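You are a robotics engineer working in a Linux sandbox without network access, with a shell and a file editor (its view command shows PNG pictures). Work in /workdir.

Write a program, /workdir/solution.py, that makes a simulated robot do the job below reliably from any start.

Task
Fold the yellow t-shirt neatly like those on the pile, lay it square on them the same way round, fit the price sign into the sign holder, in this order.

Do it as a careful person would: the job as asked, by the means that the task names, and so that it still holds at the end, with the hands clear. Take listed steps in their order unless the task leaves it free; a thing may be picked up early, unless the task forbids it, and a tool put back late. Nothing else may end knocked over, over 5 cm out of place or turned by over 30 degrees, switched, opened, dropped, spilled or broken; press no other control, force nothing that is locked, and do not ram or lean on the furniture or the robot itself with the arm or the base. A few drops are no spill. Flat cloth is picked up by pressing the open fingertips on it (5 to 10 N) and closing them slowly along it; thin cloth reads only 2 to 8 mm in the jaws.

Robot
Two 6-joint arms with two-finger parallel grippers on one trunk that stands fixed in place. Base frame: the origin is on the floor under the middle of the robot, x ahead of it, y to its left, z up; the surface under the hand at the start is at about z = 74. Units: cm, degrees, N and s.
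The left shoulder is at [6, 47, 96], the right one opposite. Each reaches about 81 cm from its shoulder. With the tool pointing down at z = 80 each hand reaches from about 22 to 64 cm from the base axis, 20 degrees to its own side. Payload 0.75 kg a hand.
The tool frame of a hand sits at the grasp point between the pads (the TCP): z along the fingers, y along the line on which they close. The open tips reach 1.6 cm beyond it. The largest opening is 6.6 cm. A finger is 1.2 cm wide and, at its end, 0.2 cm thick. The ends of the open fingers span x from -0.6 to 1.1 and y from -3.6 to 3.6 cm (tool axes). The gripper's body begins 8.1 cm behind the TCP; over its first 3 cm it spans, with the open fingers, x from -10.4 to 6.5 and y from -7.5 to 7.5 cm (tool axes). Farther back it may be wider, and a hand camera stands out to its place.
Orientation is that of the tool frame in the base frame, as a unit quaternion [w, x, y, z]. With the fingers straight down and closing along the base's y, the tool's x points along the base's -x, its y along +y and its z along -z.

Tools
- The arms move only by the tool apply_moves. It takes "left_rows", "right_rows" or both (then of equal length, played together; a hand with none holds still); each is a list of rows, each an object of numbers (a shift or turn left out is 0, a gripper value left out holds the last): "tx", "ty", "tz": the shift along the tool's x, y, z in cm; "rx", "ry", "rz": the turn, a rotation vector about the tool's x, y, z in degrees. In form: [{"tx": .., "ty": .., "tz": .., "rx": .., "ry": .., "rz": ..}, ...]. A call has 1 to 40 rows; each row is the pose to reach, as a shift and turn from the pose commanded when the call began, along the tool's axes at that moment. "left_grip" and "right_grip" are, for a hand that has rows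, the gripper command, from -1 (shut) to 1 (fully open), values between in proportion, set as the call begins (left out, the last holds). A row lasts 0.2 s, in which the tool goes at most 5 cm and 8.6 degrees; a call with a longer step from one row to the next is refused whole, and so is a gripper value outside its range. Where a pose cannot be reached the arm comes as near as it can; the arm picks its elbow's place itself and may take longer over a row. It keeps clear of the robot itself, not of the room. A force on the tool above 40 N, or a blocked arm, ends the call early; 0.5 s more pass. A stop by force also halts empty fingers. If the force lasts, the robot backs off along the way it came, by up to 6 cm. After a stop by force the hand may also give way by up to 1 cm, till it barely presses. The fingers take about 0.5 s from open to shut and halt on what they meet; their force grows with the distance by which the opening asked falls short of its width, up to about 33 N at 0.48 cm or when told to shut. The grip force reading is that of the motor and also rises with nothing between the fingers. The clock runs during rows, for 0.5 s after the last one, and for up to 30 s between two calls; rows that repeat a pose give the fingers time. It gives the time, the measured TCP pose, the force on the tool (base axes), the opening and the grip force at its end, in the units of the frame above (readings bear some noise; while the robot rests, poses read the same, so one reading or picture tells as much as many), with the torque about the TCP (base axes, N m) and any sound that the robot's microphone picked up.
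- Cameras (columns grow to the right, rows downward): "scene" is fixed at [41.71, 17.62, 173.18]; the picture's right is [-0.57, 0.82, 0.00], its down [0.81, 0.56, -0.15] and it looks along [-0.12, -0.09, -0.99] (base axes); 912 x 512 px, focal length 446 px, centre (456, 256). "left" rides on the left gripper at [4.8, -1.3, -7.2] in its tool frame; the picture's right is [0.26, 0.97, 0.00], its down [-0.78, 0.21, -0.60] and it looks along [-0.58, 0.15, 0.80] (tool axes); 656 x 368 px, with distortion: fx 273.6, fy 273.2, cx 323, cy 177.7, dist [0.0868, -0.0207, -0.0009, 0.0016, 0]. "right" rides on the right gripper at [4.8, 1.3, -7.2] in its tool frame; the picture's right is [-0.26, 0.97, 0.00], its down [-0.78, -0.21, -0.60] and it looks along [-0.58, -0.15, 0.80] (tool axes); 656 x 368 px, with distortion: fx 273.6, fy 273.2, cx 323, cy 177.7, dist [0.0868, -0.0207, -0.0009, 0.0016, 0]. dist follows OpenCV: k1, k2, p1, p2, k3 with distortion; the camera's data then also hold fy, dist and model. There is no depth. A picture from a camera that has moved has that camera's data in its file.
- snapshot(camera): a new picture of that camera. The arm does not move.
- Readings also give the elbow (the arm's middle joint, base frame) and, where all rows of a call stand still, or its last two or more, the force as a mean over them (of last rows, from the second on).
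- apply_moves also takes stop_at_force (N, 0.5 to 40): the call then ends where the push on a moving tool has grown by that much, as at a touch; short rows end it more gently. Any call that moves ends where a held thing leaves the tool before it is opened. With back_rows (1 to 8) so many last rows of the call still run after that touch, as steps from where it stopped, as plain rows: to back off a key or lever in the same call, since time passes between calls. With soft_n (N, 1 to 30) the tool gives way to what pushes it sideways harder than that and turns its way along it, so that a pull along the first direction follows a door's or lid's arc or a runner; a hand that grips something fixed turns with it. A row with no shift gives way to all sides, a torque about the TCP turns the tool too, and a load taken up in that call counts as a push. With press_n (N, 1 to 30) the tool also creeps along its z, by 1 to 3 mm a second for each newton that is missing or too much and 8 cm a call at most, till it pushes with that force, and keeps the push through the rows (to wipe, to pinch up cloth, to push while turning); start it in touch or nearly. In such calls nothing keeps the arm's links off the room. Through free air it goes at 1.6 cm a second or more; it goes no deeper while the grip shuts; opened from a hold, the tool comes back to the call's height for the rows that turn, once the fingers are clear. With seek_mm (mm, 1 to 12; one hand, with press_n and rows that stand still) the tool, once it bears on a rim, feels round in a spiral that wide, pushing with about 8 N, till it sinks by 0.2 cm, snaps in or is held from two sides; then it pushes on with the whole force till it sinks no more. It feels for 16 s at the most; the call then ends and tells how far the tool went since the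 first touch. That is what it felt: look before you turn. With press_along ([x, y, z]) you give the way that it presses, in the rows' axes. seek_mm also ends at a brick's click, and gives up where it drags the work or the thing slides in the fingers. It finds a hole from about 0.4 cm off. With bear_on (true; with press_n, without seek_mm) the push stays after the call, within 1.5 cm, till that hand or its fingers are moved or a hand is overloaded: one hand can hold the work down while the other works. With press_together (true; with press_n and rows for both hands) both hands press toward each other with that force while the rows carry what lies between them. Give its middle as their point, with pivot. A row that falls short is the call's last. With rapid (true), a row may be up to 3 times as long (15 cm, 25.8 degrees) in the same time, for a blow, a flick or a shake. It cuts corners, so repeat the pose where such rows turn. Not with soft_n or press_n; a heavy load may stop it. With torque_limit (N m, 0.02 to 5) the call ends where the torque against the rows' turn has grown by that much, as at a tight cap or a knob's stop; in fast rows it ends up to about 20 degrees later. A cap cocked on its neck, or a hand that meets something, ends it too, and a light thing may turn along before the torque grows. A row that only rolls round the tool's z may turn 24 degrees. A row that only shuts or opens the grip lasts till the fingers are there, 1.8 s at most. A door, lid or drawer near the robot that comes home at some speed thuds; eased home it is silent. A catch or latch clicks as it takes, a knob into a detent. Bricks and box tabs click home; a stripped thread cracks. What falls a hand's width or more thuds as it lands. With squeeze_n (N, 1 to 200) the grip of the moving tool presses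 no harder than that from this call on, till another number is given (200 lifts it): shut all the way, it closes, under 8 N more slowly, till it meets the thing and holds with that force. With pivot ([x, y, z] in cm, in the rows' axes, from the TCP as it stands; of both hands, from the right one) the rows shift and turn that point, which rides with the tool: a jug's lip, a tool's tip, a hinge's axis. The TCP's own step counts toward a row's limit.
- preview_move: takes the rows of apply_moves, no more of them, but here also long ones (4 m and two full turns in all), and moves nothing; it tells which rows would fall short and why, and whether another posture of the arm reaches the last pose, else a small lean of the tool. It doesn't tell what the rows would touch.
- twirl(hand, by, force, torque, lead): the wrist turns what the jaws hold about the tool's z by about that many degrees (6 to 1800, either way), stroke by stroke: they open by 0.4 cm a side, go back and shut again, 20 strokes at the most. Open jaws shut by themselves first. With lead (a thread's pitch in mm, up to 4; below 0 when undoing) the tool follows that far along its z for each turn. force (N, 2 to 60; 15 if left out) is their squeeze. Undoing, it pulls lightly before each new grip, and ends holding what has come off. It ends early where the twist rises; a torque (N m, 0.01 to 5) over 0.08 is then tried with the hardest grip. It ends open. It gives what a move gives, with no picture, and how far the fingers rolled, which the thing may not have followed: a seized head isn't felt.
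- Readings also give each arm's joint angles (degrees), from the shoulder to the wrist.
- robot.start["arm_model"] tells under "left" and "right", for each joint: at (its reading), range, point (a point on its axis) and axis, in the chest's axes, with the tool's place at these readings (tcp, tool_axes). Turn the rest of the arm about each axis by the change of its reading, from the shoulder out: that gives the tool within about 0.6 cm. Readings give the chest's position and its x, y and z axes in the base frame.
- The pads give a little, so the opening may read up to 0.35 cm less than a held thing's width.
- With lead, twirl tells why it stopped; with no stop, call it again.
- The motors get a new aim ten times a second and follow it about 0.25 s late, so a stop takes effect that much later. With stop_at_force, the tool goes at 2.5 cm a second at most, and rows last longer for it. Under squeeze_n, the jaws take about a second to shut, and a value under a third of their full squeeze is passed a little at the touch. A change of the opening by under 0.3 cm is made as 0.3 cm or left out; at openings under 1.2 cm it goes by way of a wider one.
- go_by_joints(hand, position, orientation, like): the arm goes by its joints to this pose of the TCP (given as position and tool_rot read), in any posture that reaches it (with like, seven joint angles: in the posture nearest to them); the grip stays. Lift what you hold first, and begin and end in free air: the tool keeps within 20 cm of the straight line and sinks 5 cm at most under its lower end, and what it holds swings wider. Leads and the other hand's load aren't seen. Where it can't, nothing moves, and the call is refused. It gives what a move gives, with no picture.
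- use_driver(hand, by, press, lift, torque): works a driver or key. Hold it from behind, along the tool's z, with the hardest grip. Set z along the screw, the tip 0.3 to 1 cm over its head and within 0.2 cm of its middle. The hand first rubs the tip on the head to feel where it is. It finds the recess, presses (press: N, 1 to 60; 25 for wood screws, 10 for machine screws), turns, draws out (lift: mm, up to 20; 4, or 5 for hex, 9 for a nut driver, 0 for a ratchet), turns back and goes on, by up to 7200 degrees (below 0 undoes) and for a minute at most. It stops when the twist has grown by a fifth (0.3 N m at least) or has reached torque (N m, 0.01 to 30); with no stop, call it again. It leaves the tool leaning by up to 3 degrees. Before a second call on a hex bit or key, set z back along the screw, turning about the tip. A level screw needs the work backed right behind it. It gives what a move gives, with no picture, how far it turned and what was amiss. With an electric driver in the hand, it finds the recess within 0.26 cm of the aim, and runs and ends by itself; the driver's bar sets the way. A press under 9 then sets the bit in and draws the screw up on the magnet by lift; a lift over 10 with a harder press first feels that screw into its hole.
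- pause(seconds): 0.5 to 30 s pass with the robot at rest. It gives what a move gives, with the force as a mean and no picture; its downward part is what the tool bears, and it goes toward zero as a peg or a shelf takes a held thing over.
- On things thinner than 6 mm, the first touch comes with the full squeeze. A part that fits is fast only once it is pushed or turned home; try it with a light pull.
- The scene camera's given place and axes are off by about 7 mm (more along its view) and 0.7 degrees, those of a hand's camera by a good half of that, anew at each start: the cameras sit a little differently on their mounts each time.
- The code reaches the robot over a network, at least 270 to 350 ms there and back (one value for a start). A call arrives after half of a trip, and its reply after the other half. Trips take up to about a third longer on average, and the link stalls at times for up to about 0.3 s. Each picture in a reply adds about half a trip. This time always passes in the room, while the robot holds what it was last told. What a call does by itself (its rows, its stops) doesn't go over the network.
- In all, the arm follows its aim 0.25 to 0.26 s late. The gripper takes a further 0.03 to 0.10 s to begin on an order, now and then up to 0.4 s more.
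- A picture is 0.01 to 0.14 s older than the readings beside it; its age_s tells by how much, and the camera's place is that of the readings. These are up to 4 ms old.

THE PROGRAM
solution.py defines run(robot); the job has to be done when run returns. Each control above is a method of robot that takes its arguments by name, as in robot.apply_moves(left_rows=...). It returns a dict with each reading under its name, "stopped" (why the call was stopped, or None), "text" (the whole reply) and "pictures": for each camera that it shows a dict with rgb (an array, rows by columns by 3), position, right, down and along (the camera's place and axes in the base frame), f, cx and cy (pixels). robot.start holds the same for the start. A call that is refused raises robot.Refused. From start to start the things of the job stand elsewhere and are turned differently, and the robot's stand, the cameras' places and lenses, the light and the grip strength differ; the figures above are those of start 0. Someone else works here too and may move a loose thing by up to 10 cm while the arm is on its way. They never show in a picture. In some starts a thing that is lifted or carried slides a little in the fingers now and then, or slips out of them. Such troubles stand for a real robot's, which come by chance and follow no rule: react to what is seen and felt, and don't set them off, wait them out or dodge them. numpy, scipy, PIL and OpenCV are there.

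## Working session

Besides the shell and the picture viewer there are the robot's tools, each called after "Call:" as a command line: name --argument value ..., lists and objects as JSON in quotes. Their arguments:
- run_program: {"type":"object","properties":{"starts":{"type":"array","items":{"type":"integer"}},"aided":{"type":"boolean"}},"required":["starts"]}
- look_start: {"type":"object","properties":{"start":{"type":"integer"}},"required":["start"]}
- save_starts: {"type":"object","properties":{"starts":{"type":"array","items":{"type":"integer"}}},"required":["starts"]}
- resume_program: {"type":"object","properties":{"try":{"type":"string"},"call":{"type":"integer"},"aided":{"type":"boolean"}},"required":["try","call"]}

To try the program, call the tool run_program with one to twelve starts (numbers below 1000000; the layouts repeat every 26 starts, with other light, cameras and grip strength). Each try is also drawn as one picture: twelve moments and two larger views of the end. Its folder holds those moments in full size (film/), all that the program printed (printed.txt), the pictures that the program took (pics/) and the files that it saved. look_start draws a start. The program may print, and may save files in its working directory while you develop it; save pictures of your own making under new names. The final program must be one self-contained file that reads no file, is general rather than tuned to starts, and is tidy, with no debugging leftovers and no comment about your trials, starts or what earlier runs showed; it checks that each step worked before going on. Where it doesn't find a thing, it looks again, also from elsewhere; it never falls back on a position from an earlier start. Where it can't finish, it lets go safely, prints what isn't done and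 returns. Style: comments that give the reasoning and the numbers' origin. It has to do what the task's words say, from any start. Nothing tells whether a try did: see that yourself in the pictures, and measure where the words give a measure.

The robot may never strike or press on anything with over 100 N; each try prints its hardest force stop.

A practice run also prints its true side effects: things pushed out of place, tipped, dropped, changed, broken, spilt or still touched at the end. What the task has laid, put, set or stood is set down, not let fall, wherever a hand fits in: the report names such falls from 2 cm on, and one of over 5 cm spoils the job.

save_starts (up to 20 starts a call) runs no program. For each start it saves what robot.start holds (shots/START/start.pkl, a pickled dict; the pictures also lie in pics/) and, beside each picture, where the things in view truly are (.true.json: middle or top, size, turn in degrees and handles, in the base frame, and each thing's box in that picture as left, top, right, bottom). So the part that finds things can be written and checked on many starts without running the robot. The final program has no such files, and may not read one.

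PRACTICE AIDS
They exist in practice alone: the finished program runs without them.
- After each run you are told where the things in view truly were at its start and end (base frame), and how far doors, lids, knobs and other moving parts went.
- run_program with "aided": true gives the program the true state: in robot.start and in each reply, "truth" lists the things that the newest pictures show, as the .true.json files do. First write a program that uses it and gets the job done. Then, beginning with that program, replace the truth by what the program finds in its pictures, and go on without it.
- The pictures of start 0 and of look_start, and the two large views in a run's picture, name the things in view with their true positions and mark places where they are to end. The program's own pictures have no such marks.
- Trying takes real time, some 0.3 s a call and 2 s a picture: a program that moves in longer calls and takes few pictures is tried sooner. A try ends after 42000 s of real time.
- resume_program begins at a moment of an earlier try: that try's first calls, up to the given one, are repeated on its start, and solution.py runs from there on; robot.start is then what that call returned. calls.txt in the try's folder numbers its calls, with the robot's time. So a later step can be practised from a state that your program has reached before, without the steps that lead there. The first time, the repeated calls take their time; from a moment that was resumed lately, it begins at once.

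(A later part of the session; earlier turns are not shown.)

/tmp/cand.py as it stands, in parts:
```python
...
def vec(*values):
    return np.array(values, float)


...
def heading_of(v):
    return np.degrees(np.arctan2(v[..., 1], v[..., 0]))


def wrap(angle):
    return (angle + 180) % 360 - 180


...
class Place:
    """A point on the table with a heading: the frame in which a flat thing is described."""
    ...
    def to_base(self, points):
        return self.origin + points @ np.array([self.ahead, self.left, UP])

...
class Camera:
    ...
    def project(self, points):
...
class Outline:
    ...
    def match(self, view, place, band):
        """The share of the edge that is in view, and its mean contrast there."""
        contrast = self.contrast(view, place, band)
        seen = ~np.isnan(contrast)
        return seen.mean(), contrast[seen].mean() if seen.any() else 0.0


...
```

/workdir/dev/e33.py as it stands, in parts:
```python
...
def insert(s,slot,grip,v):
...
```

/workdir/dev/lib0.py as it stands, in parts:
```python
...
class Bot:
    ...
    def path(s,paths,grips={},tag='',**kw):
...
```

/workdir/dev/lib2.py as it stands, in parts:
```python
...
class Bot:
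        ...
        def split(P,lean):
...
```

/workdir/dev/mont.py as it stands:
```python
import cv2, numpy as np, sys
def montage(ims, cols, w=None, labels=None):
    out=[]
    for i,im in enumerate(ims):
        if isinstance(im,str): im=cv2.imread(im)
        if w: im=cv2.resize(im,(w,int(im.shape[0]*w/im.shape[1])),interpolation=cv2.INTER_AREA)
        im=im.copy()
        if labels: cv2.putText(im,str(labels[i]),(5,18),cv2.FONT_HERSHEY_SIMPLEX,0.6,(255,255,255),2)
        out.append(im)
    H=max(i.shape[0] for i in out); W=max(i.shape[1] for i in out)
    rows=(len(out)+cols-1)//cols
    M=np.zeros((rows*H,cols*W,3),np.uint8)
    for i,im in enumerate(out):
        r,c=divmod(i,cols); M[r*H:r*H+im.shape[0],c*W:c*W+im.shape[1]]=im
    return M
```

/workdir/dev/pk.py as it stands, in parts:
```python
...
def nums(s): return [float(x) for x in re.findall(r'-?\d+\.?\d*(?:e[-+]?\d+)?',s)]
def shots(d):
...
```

```bash
cd /workdir && cat dev/seq.py; grep -nE "^(HEAP|TIPS|  snap)" runs/048_start247/log.txt | cut -c1-260 | head -30; grep -nE "^(HEAP|TIPS)" runs/043_start161/log.txt
```

```text
"""seq.py run "starts" pattern scale cols [flat]: all pictures at matching log lines"""
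import sys; sys.path.insert(0,'/workdir/dev')
from pk import *
L=[]; s=float(sys.argv[4])
for n in sys.argv[2].split():
    lines,get=shots(f'/workdir/runs/{sys.argv[1]}_start{n}'); P=pile_of(lines)
    hits=[l for l in lines if re.search(sys.argv[3],l)]
    for k,l in enumerate(hits[:int(sys.argv[6]) if len(sys.argv)>6 else 99]):
        v=get(sys.argv[3],k)
        if l.startswith('FLAT'): im=rect(v,Place(P(3,22),P.heading),74.5,s*16/36,(36,36))
        elif l.startswith('DOUBLED'): im=rect(v,Place(P(0,3),P.heading),78,s*16/23,(23,23))
        else: im=rect(v,P,79.8,s,(16,16))
        L.append((cv2.resize(im,(int(32*s),)*2),n+' '+l[:13]))
cv2.imwrite('/workdir/view/a.jpg',montage([a for a,_ in L],int(sys.argv[5]),None,[b for _,b in L]))
3:  snap 3 scene ('own', [[52.9, 30.2, 74.2], [60.0, 30.4, 74.2], [63.5, 18.5, 74.1], [57.3, 38.2, 74.1]], [68.2, 25.5, 74.5], 84.4)
5:  snap 5 scene ('own', [[52.9, 30.2, 74.2], [60.0, 30.4, 74.2], [63.5, 18.5, 74.1], [57.3, 38.2, 74.1]], [68.2, 25.5, 74.5], 84.4) ([59.2, 3.4], -27.0) ([59.0, 4.3], -29.0)
7:  snap 7 scene ('own', [[52.9, 30.2, 74.2], [60.0, 30.4, 74.2], [63.5, 18.5, 74.1], [57.3, 38.2, 74.1]], [68.2, 25.5, 74.5], 84.4) ([59.2, 3.4], -27.0) ([59.0, 4.3], -29.0)
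9:  snap 9 scene ('own', [[52.9, 30.2, 74.2], [60.0, 30.4, 74.2], [63.5, 18.5, 74.1], [57.3, 38.2, 74.1]], [68.2, 25.5, 74.5], 84.4) ([59.2, 3.4], -27.0) ([59.0, 4.3], -29.0)
11:  snap 11 scene ('own', [[52.9, 30.2, 74.2], [60.0, 30.4, 74.2], [63.5, 18.5, 74.1], [57.3, 38.2, 74.1]], [68.2, 25.5, 74.5], 84.4) ([59.2, 3.4], -27.0) ([59.0, 4.3], -29.0)
16:  snap 15 scene ('own', [[52.9, 30.2, 74.2], [60.0, 30.4, 74.2], [63.5, 18.5, 74.1], [57.3, 38.2, 74.1]], [68.2, 25.5, 74.5], 84.4)
17:  snap 16 scene ('own', [[52.9, 30.2, 74.2], [60.0, 30.4, 74.2], [63.5, 18.5, 74.1], [57.3, 38.2, 74.1]], [68.2, 25.5, 74.5], 84.4)
18:  snap 17 scene ('own', [[52.9, 30.2, 74.2], [60.0, 30.4, 74.2], [63.5, 18.5, 74.1], [57.3, 38.2, 74.1]], [68.2, 25.5, 74.5], 84.4)
21:  snap 19 right ([45.5, -14.4, 76.5], -102.0, 0) ([59.2, 3.4], -27.0) ([59.0, 4.3], -29.0)
26:  snap 22 right ([45.5, -14.4, 76.5], -102.0, 0) ([59.2, 3.4], -27.0) ([59.0, 4.3], -29.0)
54:  snap 49 scene ('own', [[52.9, 30.2, 74.2], [60.0, 30.4, 74.2], [63.5, 18.5, 74.1], [57.3, 38.2, 74.1]], [68.2, 25.5, 74.5], 84.4)
56:  snap 50 scene ('own', [[52.9, 30.2, 74.2], [60.0, 30.4, 74.2], [63.5, 18.5, 74.1], [57.3, 38.2, 74.1]], [68.2, 25.5, 74.5], 84.4)
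58:HEAP 293.0 [60.89 30.19  0.  ] [63.03 18.92  0.  ] [56.6  39.77  0.  ] -9.0 15.96 [41. 13.  0.]
59:TIPS 0.6 1.7
61:  snap 52 scene ('own', [[52.9, 30.2, 74.2], [60.0, 30.4, 74.2], [63.5, 18.5, 74.1], [57.3, 38.2, 74.1]], [68.2, 25.5, 74.5], 84.4) ([59.2, 3.4], -27.0) ([59.0, 4.3], -29.0)
70:  snap 60 scene ('own', [[37.8, 29.2, 74.2], [43.6, 24.7, 74.1], [51.2, 14.6, 74.1], [47.3, 36.3, 74.1]], [53.9, 18.3, 74.5], 80.5)
72:HEAP 349.0 [45.7  26.36  0.  ] [40.65 16.45  0.  ] [47.16 37.96  0.  ] 0.12 7.89 [41. 13.  0.]
73:TIPS 10.7 1.7
76:  snap 62 scene ('own', [[37.8, 29.2, 74.2], [43.6, 24.7, 74.1], [51.2, 14.6, 74.1], [47.3, 36.3, 74.1]], [53.9, 18.3, 74.5], 80.5) ([59.2, 3.4], -27.0) ([59.0, 4.3], -29.0)
85:  snap 70 scene ('own', [[37.8, 29.2, 74.2], [43.6, 24.7, 74.1], [51.2, 14.6, 74.1], [47.3, 36.3, 74.1]], [53.9, 18.3, 74.5], 80.5)
88:  snap 71 scene ('own', [[37.8, 29.2, 74.2], [43.6, 24.7, 74.1], [51.2, 14.6, 74.1], [47.3, 36.3, 74.1]], [53.9, 18.3, 74.5], 80.5)
90:HEAP 363.31 [45.98 25.98  0.  ] [40.65 16.45  0.  ] [47.16 37.96  0.  ] 0.12 8.76 [41. 13.  0.]
91:TIPS 10.7 1.7
93:  snap 73 scene ('own', [[37.8, 29.2, 74.2], [43.6, 24.7, 74.1], [51.2, 14.6, 74.1], [47.3, 36.3, 74.1]], [53.9, 18.3, 74.5], 80.5) ([56.4, -6.1], -8.0) ([56.2, -6.2], -11.0)
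120:  snap 96 scene ('own', [[39.4, 13.6, 75.6], [28.3, -0.4, 72.4], [29.9, 31.3, 74.1], [70.9, 13.2, 74.4]], [55.2, 31.3, 74.2], 78.3)
123:  snap 98 left ([34.1, -16.2, 76.5], -89.0, 0)
126:  snap 100 scene ('own', [[39.4, 13.6, 75.6], [28.3, -0.4, 72.4], [29.9, 31.3, 74.1], [70.9, 13.2, 74.4]], [55.2, 31.3, 74.2], 78.3)
128:  snap 101 scene ('own', [[39.4, 13.6, 75.6], [28.3, -0.4, 72.4], [29.9, 31.3, 74.1], [70.9, 13.2, 74.4]], [55.2, 31.3, 74.2], 78.3)
131:  snap 103 scene ('own', [[39.4, 13.6, 75.6], [28.3, -0.4, 72.4], [29.9, 31.3, 74.1], [70.9, 13.2, 74.4]], [55.2, 31.3, 74.2], 78.3) ([56.4, -6.1], -8.0) ([56.2, -6.2], -11.0)
155:  snap 124 scene ('own', [[39.2, 15.8, 74.8], [30.8, -2.8, 74.2], [30.3, 31.4, 74.5], [71.5, 13.0, 74.3]], [56.2, 30.5, 74.2], 78.1)
49:HEAP 289.19 [53.9  39.31  0.  ] [62.26 31.84  0.  ] [44.52 44.49  0.  ] -9.0 30.37 [41. 12.  0.]
50:TIPS 0.2 1.3
63:HEAP 347.75 [44.73 25.91  0.  ] [39.71 15.93  0.  ] [47.36 38.2   0.  ] -0.21 12.9 [41. 12.  0.]
64:TIPS 7.1 0.9
81:HEAP 360.38 [44.82 25.46  0.  ] [46.54 13.5   0.  ] [47.72 38.29  0.  ] -1.65 10.92 [41. 12.  0.]
82:TIPS 0.3 1.1
101:HEAP 412.69 [43.68 24.44  0.  ] [40.87 12.2   0.  ] [47.94 37.96  0.  ] 2.47 9.06 [41. 12.  0.]
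102:TIPS 0.2 1.1
```

```bash
cd /workdir && cat dev/wide.py; cat dev/pk.py; ls runs/043_start161/pics | head -3; ls runs/046_start210/pics | head -3
```

```text
"""wide.py run:start:pattern:k ... : base-frame rectified pictures"""
import sys; sys.path.insert(0,'/workdir/dev')
from pk import *
L=[]
for a in sys.argv[2:]:
    run,n,pat,k=a.split(':'); lines,get=shots(f'/workdir/runs/{run}_start{n}'); v=get(pat,int(k))
    if v: L.append((rect(v,Place(vec(55,12,0),0),74.5,6.5,(35,40)),a))
cv2.imwrite('/workdir/view/a.jpg',montage([a for a,_ in L],int(sys.argv[1]),None,[b for _,b in L]))
"""pk.py run "starts" [pattern] [scale]: bare pile and packet in the pile's frame, calibrated camera"""
import sys,glob,re,json,numpy as np,cv2; sys.path.insert(0,'/workdir/dev')
from mont import montage
src=''.join(open(f'/workdir/src/p{i}.py').read() for i in(1,2,3)); log=lambda *a:None; exec(src)
def load(f):
    p=json.load(open(f[:-4]+'.json')); p['rgb']=cv2.imread(f)[...,::-1].copy(); return p
def nums(s): return [float(x) for x in re.findall(r'-?\d+\.?\d*(?:e[-+]?\d+)?',s)]
def shots(d):
    fs=sorted(glob.glob(d+'/pics/*_scene.png')); lines=open(d+'/log.txt').read().split('\n')
    cnt=np.cumsum([bool(re.match(r'  snap \d+ scene',l)) for l in lines]); off=len(fs)-1-cnt[-1]
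    c=nums(next(l for l in lines if l.startswith('CAL'))); err=(np.array(c[1:4]),Rot.from_rotvec(c[4:7],degrees=True))
    def get(pat,k=0,dd=0):
        hits=[i for i,l in enumerate(lines) if re.search(pat,l)]
        if not hits or k>=len(hits): return None
        p=load(fs[cnt[hits[k]]+off+dd]); v=View(p,*err); v.rgb=p['rgb']; return v
    return lines,get
def rect(v,P,z,s,R=(16,16)):
    g=np.stack(np.meshgrid(np.arange(R[0],-R[0],-1/s),np.arange(R[1],-R[1],-1/s),z,indexing='ij'),-1)[:,:,0]
    uv=v.project(P.to_base(g)).astype(np.float32); im=cv2.remap(v.rgb,uv[...,0],uv[...,1],cv2.INTER_CUBIC)[...,::-1].copy()
    for m,c in((0,(255,255,255)),(2.5,(0,0,255))):
        cv2.rectangle(im,(int((R[1]-9.45-m)*s),int((R[0]-11.45-m)*s)),(int((R[1]+9.45+m)*s),int((R[0]+11.45+m)*s)),c,1)
    return im
def pile_of(lines):
    l=next(l for l in lines if l.startswith('DOUBLED PLAN')); q=nums(l); F=Place(vec(q[0],q[1],0),q[2]); return Place(vec(q[3],q[4],0),q[5]) if len(q)>3 else Place(F(11.2,-3.3),q[2])
if __name__=='__main__':
    run=sys.argv[1]; pat=sys.argv[3] if len(sys.argv)>3 else '^STATE laid'; s=float(sys.argv[4]) if len(sys.argv)>4 else 11; L=[]
    for n in sys.argv[2].split():
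        lines,get=shots(f'/workdir/runs/{run}_start{n}')
        try: P=pile_of(lines)
        except StopIteration: continue
        for p in pat.split(';'):
            v=get(p)
            if v: L.append((rect(v,P,77.5 if 'FLAT' in p else 79.8,s,(16,23 if 'DOUBLED' in p else 16)),n))
    cv2.imwrite('/workdir/view/a.jpg',montage([a for a,_ in L],int(sys.argv[5]) if len(sys.argv)>5 else 6,None,[b for _,b in L]))
000_left.json
000_left.png
000_right.json
000_left.json
000_left.png
000_right.json
```

```bash
cd /workdir && cat > dev/hs.py <<'EOF'
"""hs.py runs: heaps after the slide with true tips"""
import sys; sys.path.insert(0,'/workdir/dev')
from pk import *
import pickle
L=[];D=[]
for run in sys.argv[1].split():
  for d in sorted(glob.glob(f'/workdir/runs/{run}_start*')):
    lines,get=shots(d)
    idx=[i for i,l in enumerate(lines) if l.startswith('HEAP')]
    rec=[]
    for k,i in enumerate(idx):
        q=nums(lines[i]); s=next(l for l in lines[i::-1] if re.match(r"  snap \d+ scene \('own'",l)); t=nums(s.split("'own'")[1])
        rec.append(dict(mid=np.array(q[1:3]),right=np.array(q[4:6]),left=np.array(q[7:9]),goal=np.array(q[-3:-1]),own=np.array(t[:12]).reshape(4,3)[:,:2]))
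    D.append((d,rec))
    if len(idx)>1:
        v=get('^HEAP',1); r=rec[1]; P=Place(vec(*r['mid'],0),0); s=7
        g=np.stack(np.meshgrid(np.arange(19,-19,-1/s),np.arange(19,-19,-1/s),74.3,indexing='ij'),-1)[:,:,0]
        uv=v.project(P.to_base(g)).astype(np.float32); im=cv2.remap(v.rgb,uv[...,0],uv[...,1],cv2.INTER_CUBIC)[...,::-1].copy()
        px=lambda p:(int((19-(p[1]-r['mid'][1]))*s),int((19-(p[0]-r['mid'][0]))*s))
        for j,c in enumerate([(0,0,0),(0,0,0),(0,0,255),(255,0,0)]): cv2.circle(im,px(r['own'][j]),3,c,-1)
        for h in('right','left'): cv2.drawMarker(im,px(r[h]),(255,255,255),cv2.MARKER_CROSS,7)
        cv2.drawMarker(im,px(r['goal']),(255,0,255),cv2.MARKER_TILTED_CROSS,7)
        a=rec[0]; turn=wrap(80-heading_of(a['left']-a['right']))
        L.append((im,d[-3:]+' t%d'%turn))
        print(d[-12:],'from',a['mid'],'turn %.0f'%turn,'got %.0f'%wrap(heading_of(r['own'][3]-r['own'][2])-heading_of(a['own'][3]-a['own'][2])),'span %.1f -> %.1f'%(np.linalg.norm(a['own'][3]-a['own'][2]),np.linalg.norm(r['own'][3]-r['own'][2])),'err %.1f'%np.linalg.norm(r['right']-r['own'][2]))
cv2.imwrite('/workdir/view/a.jpg',montage([a for a,_ in L],7,None,[b for _,b in L]))
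EOF
python3 dev/hs.py "043 046 048"
```

```text
043_start157 from [54.91 22.39] turn -15 got -14 span 20.6 -> 21.5 err 1.3
043_start158 from [55.31 14.1 ] turn -55 got -53 span 20.6 -> 20.2 err 0.3
043_start160 from [60.67 42.4 ] turn -50 got -48 span 20.6 -> 23.9 err 1.1
043_start161 from [53.9  39.31] turn -65 got -55 span 20.6 -> 23.7 err 7.1
043_start169 from [63.63 28.83] turn -30 got -33 span 20.7 -> 21.7 err 0.6
043_start172 from [58.67 34.66] turn -59 got -60 span 20.5 -> 22.5 err 0.7
043_start173 from [65.26 35.55] turn -66 got -66 span 20.6 -> 25.0 err 1.1
043_start174 from [55.94 38.75] turn -41 got -43 span 20.7 -> 26.8 err 0.6
043_start175 from [64.36 14.79] turn -43 got -27 span 20.7 -> 19.2 err 0.3
043_start180 from [50.14 36.8 ] turn -30 got -32 span 20.6 -> 28.4 err 0.6
043_start181 from [57.75 24.47] turn -23 got -20 span 20.6 -> 22.7 err 1.0
043_start199 from [64.66 35.24] turn -66 got -53 span 20.6 -> 24.1 err 1.3
046_start210 from [54.26 14.31] turn -48 got -37 span 20.6 -> 21.1 err 1.7
046_start212 from [59.57 42.3 ] turn -45 got -43 span 20.6 -> 24.3 err 1.5
046_start213 from [55.6  39.63] turn -68 got -70 span 20.6 -> 24.1 err 0.8
046_start216 from [55.4  26.83] turn -48 got -29 span 20.6 -> 22.2 err 0.9
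046_start217 from [61.25 32.85] turn -41 got -39 span 20.6 -> 23.3 err 0.8
046_start221 from [62.72 29.52] turn -30 got -23 span 20.6 -> 21.9 err 0.7
046_start224 from [57.15 34.81] turn -58 got -40 span 20.5 -> 22.1 err 0.8
046_start225 from [65.47 35.81] turn -64 got -58 span 20.6 -> 24.1 err 0.6
046_start226 from [56.25 40.04] turn -42 got -45 span 20.7 -> 27.9 err 0.6
046_start227 from [61.89 17.84] turn -38 got -31 span 20.7 -> 21.6 err 0.9
046_start231 from [58.27 29.48] turn -34 got -34 span 20.6 -> 25.1 err 0.7
046_start233 from [57.72 24.77] turn -23 got -22 span 20.6 -> 22.4 err 1.3
048_start246 from [58.24 28.18] turn -38 got -32 span 20.7 -> 21.9 err 0.9
048_start247 from [60.89 30.19] turn -27 got -7 span 20.7 -> 22.0 err 10.7
048_start249 from [52.98 29.8 ] turn -17 got -18 span 20.6 -> 25.4 err 0.5
048_start250 from [57.21 33.62] turn -58 got -48 span 20.6 -> 22.0 err 0.3
048_start251 from [65.34 35.21] turn -64 got -63 span 20.6 -> 24.5 err 0.9
048_start253 from [60.26 17.74] turn -37 got -21 span 20.6 -> 22.1 err 1.1
048_start256 from [63.43 33.73] turn -20 got -22 span 20.7 -> 22.8 err 0.7
048_start259 from [58.16 24.8 ] turn -22 got -20 span 20.6 -> 22.4 err 1.5
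048_start261 from [54.98 22.09] turn -17 got -20 span 20.6 -> 21.7 err 1.4
048_start268 from [55.66 25.36] turn -45 got -40 span 20.6 -> 21.5 err 0.2
048_start270 from [65.25 30.77] turn -48 got -46 span 20.7 -> 21.4 err 0.5
048_start287 from [55.46 22.2 ] turn -17 got -15 span 20.6 -> 21.7 err 1.4
```

View /workdir/view/a.jpg

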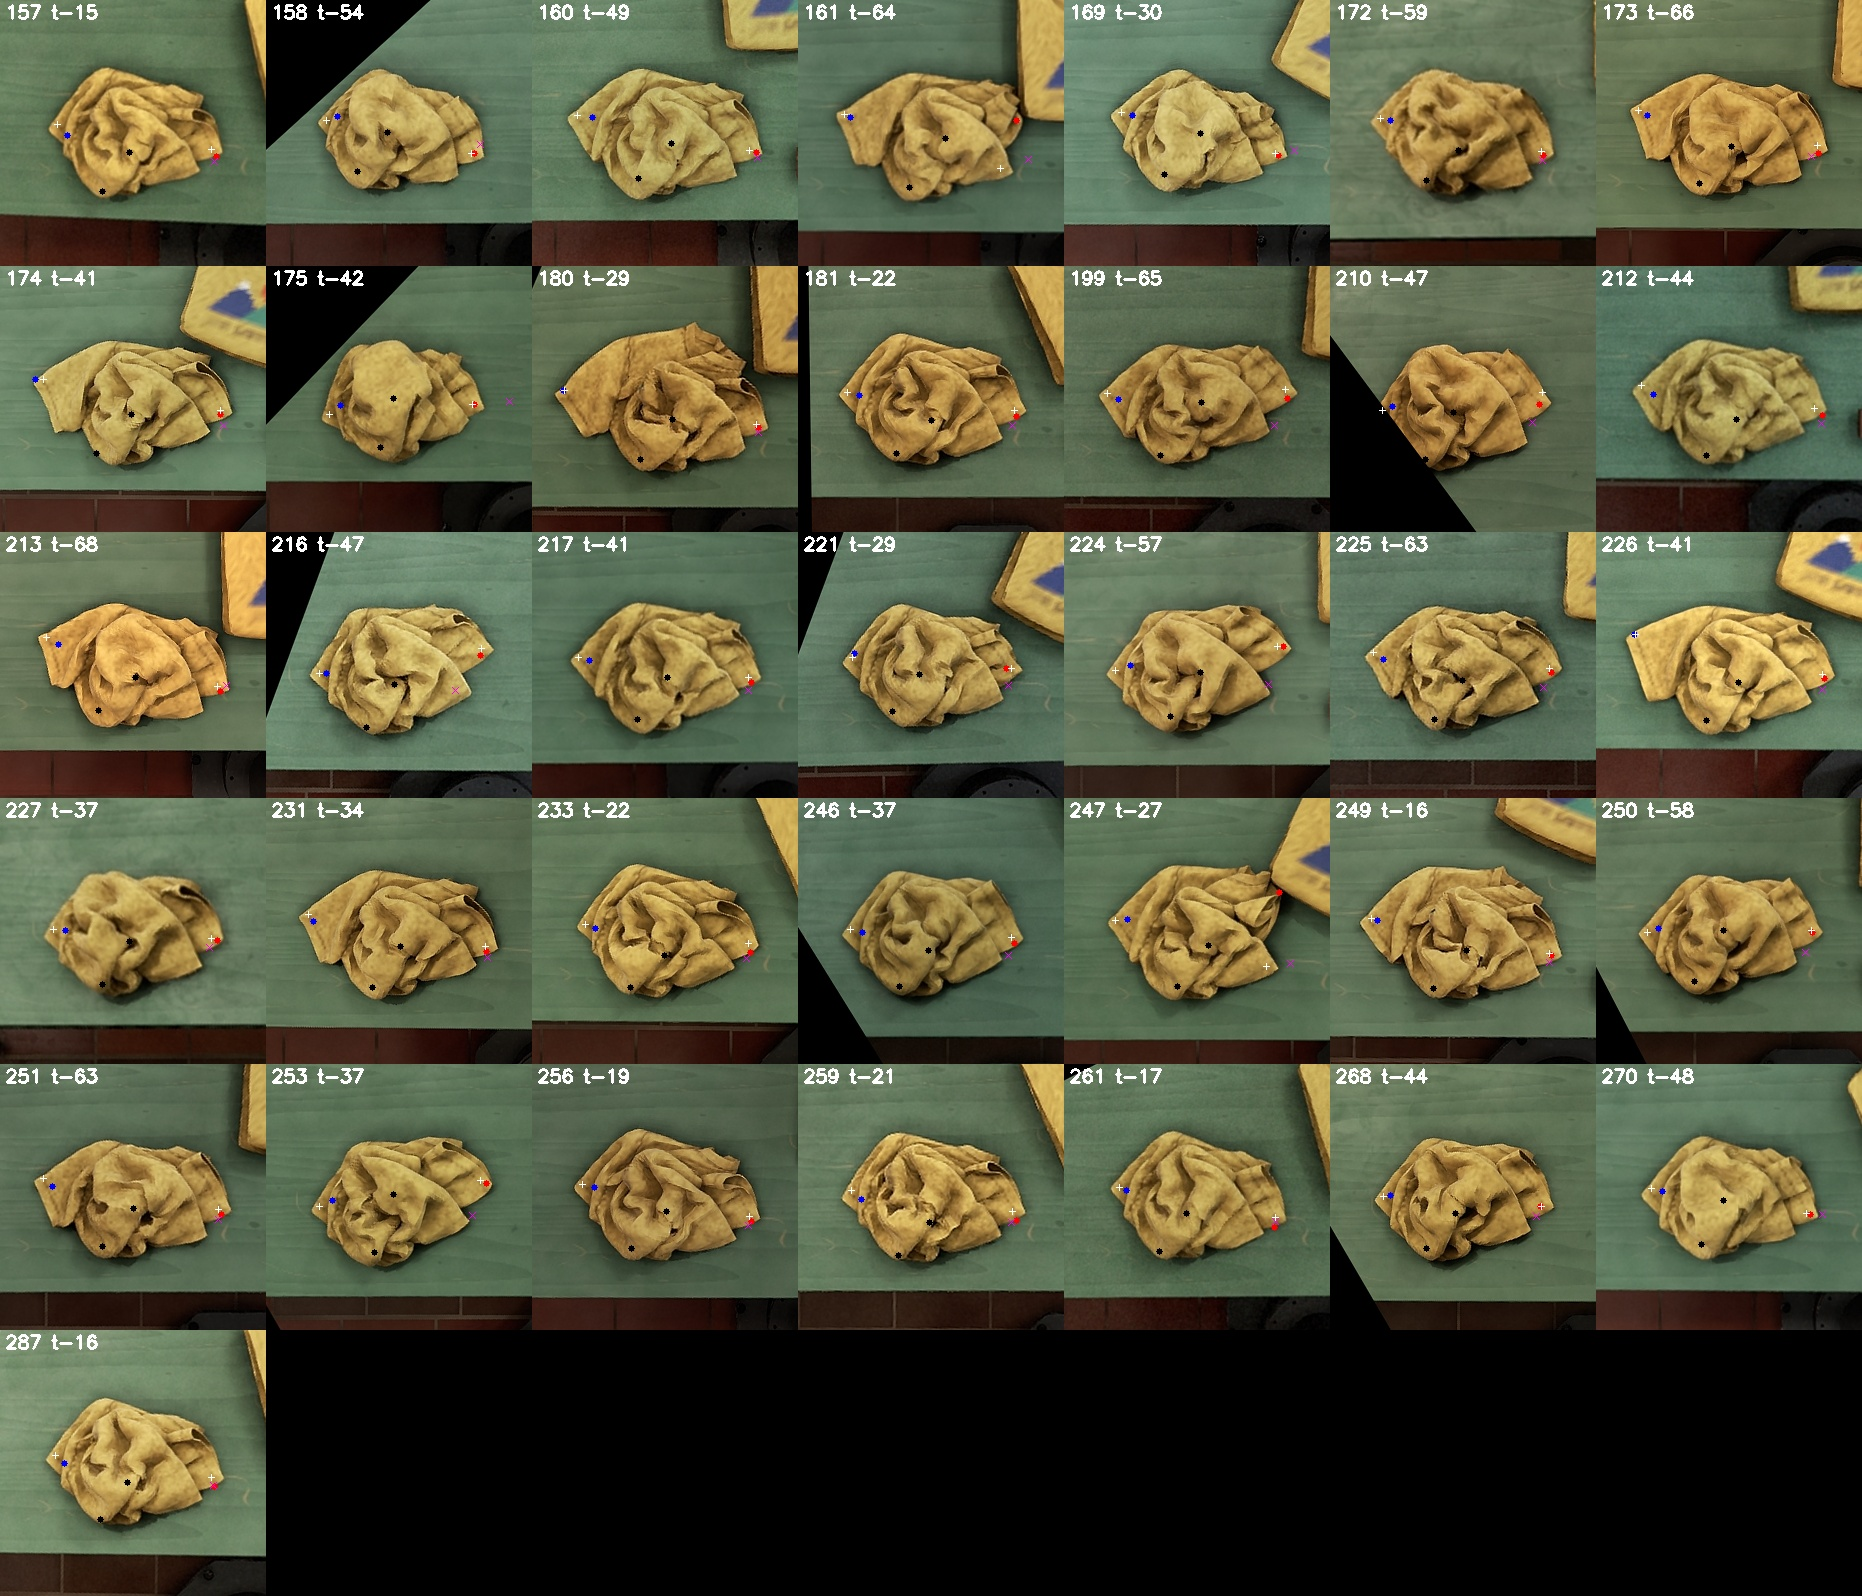

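```bash
cd /workdir && cat dev/np.py; for d in runs/046_* runs/048_*; do echo "== $d"; awk '/^COLLAR/{f=1} f&&/^(GRIP left|HELD AT)/{print} /^STATE laid/{f=0}' $d/log.txt | cut -c1-150; grep -m1 -A1 "^STATE laid" $d/log.txt | grep REL | cut -c1-200; done
```

```text
import glob,re,sys
def nums(s): return [float(x) for x in re.findall(r'-?\d+\.?\d*',s)]
rows=[]
for f in sorted(sum([glob.glob(f'runs/{r}_*/log.txt') for r in sys.argv[1:]],[])):
    L=open(f).read().split('\n')
    for i,l in enumerate(L):
        if l.startswith('HELD AT'):
            gl=[x for x in L[:i] if x.startswith('GRIP left')]; gr=[x for x in L[:i] if x.startswith('GRIP right')]
            d=[k for k,x in enumerate(L[:i]) if x.startswith('DOUBLED PLAN')][-1]
            sl=[x for x in L[:d] if x.startswith('GRIP left')][-1]; sr=[x for x in L[:d] if x.startswith('GRIP right')][-1]
            nl=len([x for x in L[d:i] if x.startswith('GRIP left')])
            db=[x for x in L[d:i] if x.startswith('DOUBLED (')][-1]
            rel=[x for x in L[i:] if x.startswith('   REL')]
            pk=[x for x in L[i:] if x.startswith('PACKET')]
            h=nums(l.split('{')[0])+[0]*9
            print(f[5:8],f[14:-8].ljust(3),'seam %.2f %.2f'%(nums(sl)[-2],nums(sr)[-2]),'near %.2f x%d far %.2f'%(nums(gl[-1])[-2],nl,nums(gr[-1])[-2]),'at %.1f %.1f z%.1f pile %.1f %.1f'%(*h[:3],*h[6:8]),'dbl',nums(db)[6:9],nums(rel[0])[10:] if rel else '')
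            break
== runs/046_start210
GRIP left [(0.49, 5.0), (0.35, 22.0)]
HELD AT [ 2.95 -8.12 79.67] [19.84 -8.37 79.28] [-8.92 -4.03 79.67] [ 7.93 -5.13 79.28] {'right': np.float64(32.89880535437777), 'left': np.float64(-3
   REL [9.7, 1.7, 10.2, -3.5, 2.2, 3.8, 0.1, -0.9, 10.3, 0.2] [-8.9, -7.8, 11.5, -8.6, 10.8, 9.5, -10.3, 7.9] 82.1
== runs/046_start212
GRIP left [(0.44, 29.4)]
HELD AT [ 2.61 -8.05 79.15] [19.58 -8.05 78.68] [-9.72 -2.83 79.15] [ 7.23 -3.57 78.68] {'right': np.float64(33.49403613572654), 'left': np.float64(-1
   REL [9.0, 2.5, 10.4, -4.4, 1.1, 4.9, 0.4, -3.9, 8.3, -1.7] [-10.6, -8.2, 10.4, -9.1, 9.9, 8.4, -11.8, 7.4] 81.5
== runs/046_start213
GRIP left [(0.32, 4.5), (0.23, 30.5)]
GRIP left [(0.29, 4.9), (0.23, 31.0)]
GRIP left [(0.38, 4.0), (0.26, 30.8)]
HELD AT [ 4.14 -7.94 79.14] [20.26 -7.82 78.42] [-7.9  -5.34 79.14] [ 8.2  -6.15 78.42] {'right': np.float64(24.426517389404232), 'left': np.float64(-
   REL [12.0, 0.3, 10.2, -5.4, 5.0, 2.7, 2.8, -1.0, 12.5, -0.4] [-7.4, -8.7, 11.8, -8.3, 12.4, 8.5, -9.1, 6.0] 82.4
== runs/046_start216
GRIP left [(0.38, 11.8), (0.32, 32.3)]
HELD AT [ 2.9  -8.2  78.73] [19.41 -8.1  79.28] [-9.12 -3.2  78.73] [ 7.39 -2.92 79.28] {'right': np.float64(43.084129776764115), 'left': np.float64(-
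   REL [8.2, -0.4, 7.4, -0.6, -0.1, 3.3, -2.8, -2.7, 9.3, 1.3] [-9.6, -8.4, 11.4, -6.3, 10.5, 7.9, -11.1, 8.6] 82.9
== runs/046_start217
GRIP left [(0.38, 10.7), (0.32, 33.6)]
HELD AT [ 3.1  -8.35 78.91] [20.22 -8.01 78.75] [-8.52 -3.78 78.91] [ 8.6  -3.51 78.75] {'right': np.float64(37.290544897108205), 'left': np.float64(-
   REL [9.6, 2.2, 9.0, -7.4, 0.9, 2.3, 1.4, -3.1, 9.1, 1.3] [-9.2, -8.4, 9.5, -8.4, 10.3, 7.5, -10.3, 7.3] 82.8
== runs/046_start221
GRIP left [(0.35, 9.4), (0.27, 33.1)]
HELD AT [ 4.32 -8.05 79.48] [19.42 -8.78 79.08] [-10.02  -3.09  79.48] [ 4.92 -5.4  79.08] {'right': np.float64(16.723103888023168), 'left': np.float6
   REL [5.7, -1.9, 8.3, -3.6, -0.9, 3.2, -0.7, -2.4, 8.5, -0.5] [-8.9, -7.9, 11.2, -5.9, 9.2, 9.2, -12.5, 7.8] 82.2
== runs/046_start224
GRIP left [(0.48, 5.8), (0.29, 33.1)]
HELD AT [ 2.53 -8.39 79.4 ] [20.28 -8.51 79.14] [-9.22 -2.91 79.4 ] [ 8.53 -2.64 79.14] {'right': np.float64(38.00919463733916), 'left': np.float64(-1
   REL [6.7, 2.5, 7.3, -6.9, 4.4, 1.9, -0.1, -1.9, 10.2, -0.8] [-10.0, -8.6, 9.5, -9.0, 8.5, 8.9, -12.4, 8.9] 81.9
== runs/046_start225
GRIP left [(0.55, 4.0), (0.32, 26.1)]
HELD AT [ 2.9  -7.82 79.09] [19.89 -7.95 78.73] [-9.15 -4.33 79.09] [ 7.82 -5.   78.73] {'right': np.float64(23.40206092156148), 'left': np.float64(-3
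   REL [9.3, 5.2, 9.5, -4.3, 0.7, 4.7, 4.7, 0.4, 9.8, 0.6] [-9.8, -8.1, 9.0, -8.2, 9.4, 10.9, -11.5, 8.8] 81.6
== runs/046_start226
GRIP left [(0.32, 33.8)]
HELD AT [ 2.92 -8.31 78.94] [19.85 -7.53 79.08] [-8.97 -3.27 78.94] [ 7.95 -2.32 79.08] {'right': np.float64(39.6864265293122), 'left': np.float64(-24
   REL [11.2, 4.3, 8.3, -1.4, 0.5, 3.4, 1.4, -3.6, 9.6, -0.4] [-9.9, -9.0, 8.6, -9.3, 11.6, 8.2, -10.2, 9.0] 81.7
== runs/046_start227
GRIP left [(0.35, 31.3)]
HELD AT [ 2.86 -8.24 79.34] [20.04 -8.46 79.26] [-9.11 -3.73 79.34] [ 8.06 -4.32 79.26] {'right': np.float64(39.62121985106592), 'left': np.float64(-3
   REL [9.3, 1.7, 9.3, -3.4, 0.2, 4.4, 2.9, -3.0, 9.4, -0.4] [-8.7, -9.3, 10.5, -8.0, 9.9, 10.0, -11.6, 7.3] 81.8
== runs/046_start231
GRIP left [(0.53, 4.0), (0.3, 31.7)]
HELD AT [ 2.86 -8.01 78.52] [20.01 -8.33 79.09] [-9.29 -3.66 78.52] [ 7.85 -4.35 79.09] {'right': np.float64(33.21258754056048), 'left': np.float64(-3
   REL [9.1, 1.7, 8.9, -8.3, -3.3, 4.2, -2.1, -5.0, 7.8, 2.2] [-9.6, -8.6, 8.3, -10.2, 10.2, 9.4, -11.9, 8.3] 82.4
== runs/046_start233
GRIP left [(0.49, 6.7), (0.3, 32.9)]
HELD AT [ 2.95 -8.27 78.79] [19.98 -7.95 78.57] [-8.72 -3.91 78.79] [ 8.31 -3.96 78.57] {'right': np.float64(33.283271682338565), 'left': np.float64(-
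   REL [10.8, 3.9, 9.1, -6.9, 1.6, 2.4, 2.6, -3.0, 9.5, 1.1] [-9.8, -8.9, 10.8, -8.4, 10.2, 10.2, -10.8, 7.5] 82.3
== runs/048_start246
GRIP left [(0.24, 32.7)]
HELD AT [ 2.28 -8.19 78.18] [20.16 -8.18 78.64] [-9.63 -5.81 78.18] [ 8.24 -6.2  78.64] {'right': np.float64(41.54556570212168), 'left': np.float64(-4
   REL [10.8, 2.2, 7.6, -8.0, -9.1, 3.0, -1.2, -3.2, 4.3, -2.5] [-9.5, -9.6, 9.4, -9.4, 11.1, 8.7, -10.9, 7.3] 84.3
== runs/048_start247
== runs/048_start249
GRIP left [(0.4, 2.3), (0.2, 21.0)]
GRIP left [(0.32, 6.6), (0.2, 21.1)]
GRIP left [(0.28, 4.6), (0.24, 21.2)]
HELD AT [ 3.56 -8.11 77.12] [19.72 -8.39 79.11] [-8.38 -3.28 77.12] [ 7.77 -3.45 79.11] {'right': np.float64(27.92068263097942), 'left': np.float64(-2
   REL [12.8, 0.4, 7.5, -4.2, 2.1, 4.9, -0.3, 1.3, 10.3, 0.1] [-9.7, -7.3, 10.1, -7.9, 12.7, 8.5, -9.7, 5.2] 82.4
== runs/048_start250
GRIP left [(0.4, 5.2), (0.29, 28.8)]
HELD AT [ 4.   -8.71 77.32] [20.72 -8.69 79.12] [-11.    -5.97  77.32] [ 5.6  -7.98 79.12] {'right': np.float64(24.616605535223478), 'left': np.float6
   REL [10.8, 0.7, 10.3, -7.7, -2.8, 2.0, -8.2, -1.4, -2.7, 1.9] [-10.7, -8.4, 10.3, -7.7, 9.7, 8.6, -14.0, 4.2] 84.4
== runs/048_start251
GRIP left [(0.41, 8.8), (0.31, 33.2)]
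HELD AT [ 2.84 -8.08 78.97] [19.89 -7.5  78.87] [-9.11 -3.91 78.97] [ 7.95 -3.66 78.87] {'right': np.float64(27.77591715786102), 'left': np.float64(-3
   REL [5.8, -1.8, 7.5, -2.0, 0.3, 1.7, 2.6, 3.0, 9.5, 0.5] [-9.9, -7.1, 9.0, -7.5, 11.1, 5.5, -11.2, 8.0] 83.0
== runs/048_start253
GRIP left [(0.32, 8.9), (0.28, 33.2)]
HELD AT [ 2.29 -8.57 79.37] [19.97 -8.28 79.27] [-9.02 -3.43 79.37] [ 8.67 -3.65 79.27] {'right': np.float64(36.407661953126414), 'left': np.float64(-
   REL [7.5, 1.3, 9.5, -7.0, 2.5, 3.1, 2.5, -2.7, 10.2, 0.0] [-10.2, -6.0, 8.6, -9.2, 9.1, 10.3, -11.4, 8.4] 81.7
== runs/048_start256
GRIP left [(0.37, 32.3)]
HELD AT [ 2.65 -8.27 79.03] [20.03 -8.09 78.82] [-9.04 -4.06 79.03] [ 8.34 -4.57 78.82] {'right': np.float64(23.743733614637215), 'left': np.float64(-
   REL [8.1, 3.2, 9.3, -4.4, 0.0, 4.7, -0.4, -0.8, 9.4, 0.6] [-10.0, -7.9, 8.8, -7.2, 8.0, 10.4, -11.9, 8.7] 81.5
== runs/048_start259
GRIP left [(0.38, 11.2), (0.3, 33.3)]
HELD AT [ 3.3  -8.06 78.8 ] [19.97 -7.19 78.67] [-8.65 -5.47 78.8 ] [ 8.02 -4.36 78.67] {'right': np.float64(41.49092993055271), 'left': np.float64(-5
   REL [5.0, -1.0, 8.5, -1.2, 0.1, 4.8, 2.0, 5.9, 8.9, 1.4] [-9.6, -8.3, 9.2, -7.6, 10.1, 7.0, -11.3, 9.3] 82.5
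== runs/048_start261
GRIP left [(0.41, 8.5), (0.31, 32.9)]
HELD AT [ 2.96 -8.1  78.31] [20.12 -7.68 78.94] [-8.87 -4.36 78.31] [ 8.3  -4.12 78.94] {'right': np.float64(43.174334293334965), 'left': np.float64(-
   REL [10.3, 5.1, 9.2, -6.0, -2.2, 2.9, -1.4, -0.5, 9.3, 0.9] [-9.7, -9.1, 9.5, -9.3, 11.2, 9.3, -11.1, 9.3] 82.4
== runs/048_start268
GRIP left [(0.43, 8.8), (0.36, 25.6)]
HELD AT [ 2.69 -8.34 78.67] [20.08 -8.25 79.14] [-8.84 -5.26 78.67] [ 8.54 -4.54 79.14] {'right': np.float64(45.16988728745511), 'left': np.float64(-4
   REL [9.6, 1.2, 9.4, -3.8, -10.3, 0.1, -4.5, 2.7, 3.9, -0.7] [-9.8, -9.8, 8.4, -8.2, 9.8, 8.6, -11.3, 8.1] 83.7
== runs/048_start270
GRIP left [(0.48, 5.9), (0.34, 23.3)]
HELD AT [ 2.99 -7.99 79.33] [20.25 -8.11 78.99] [-9.3  -3.95 79.33] [ 7.94 -4.63 78.99] {'right': np.float64(53.63688785718935), 'left': np.float64(-2
   REL [5.0, 0.7, 9.0, -9.1, 1.0, 2.8, -2.0, -1.8, 8.2, -0.0] [-10.3, -8.6, 8.9, -10.2, 7.6, 8.9, -13.5, 9.1] 81.2
== runs/048_start287
GRIP left [(0.0, 24.8)]
GRIP left [(0.0, 24.6)]
GRIP left [(0.2, 0.0), (0.2, 0.2), (0.2, 0.1), (0.0, 25.4)]
GRIP left [(0.0, 24.8)]
```

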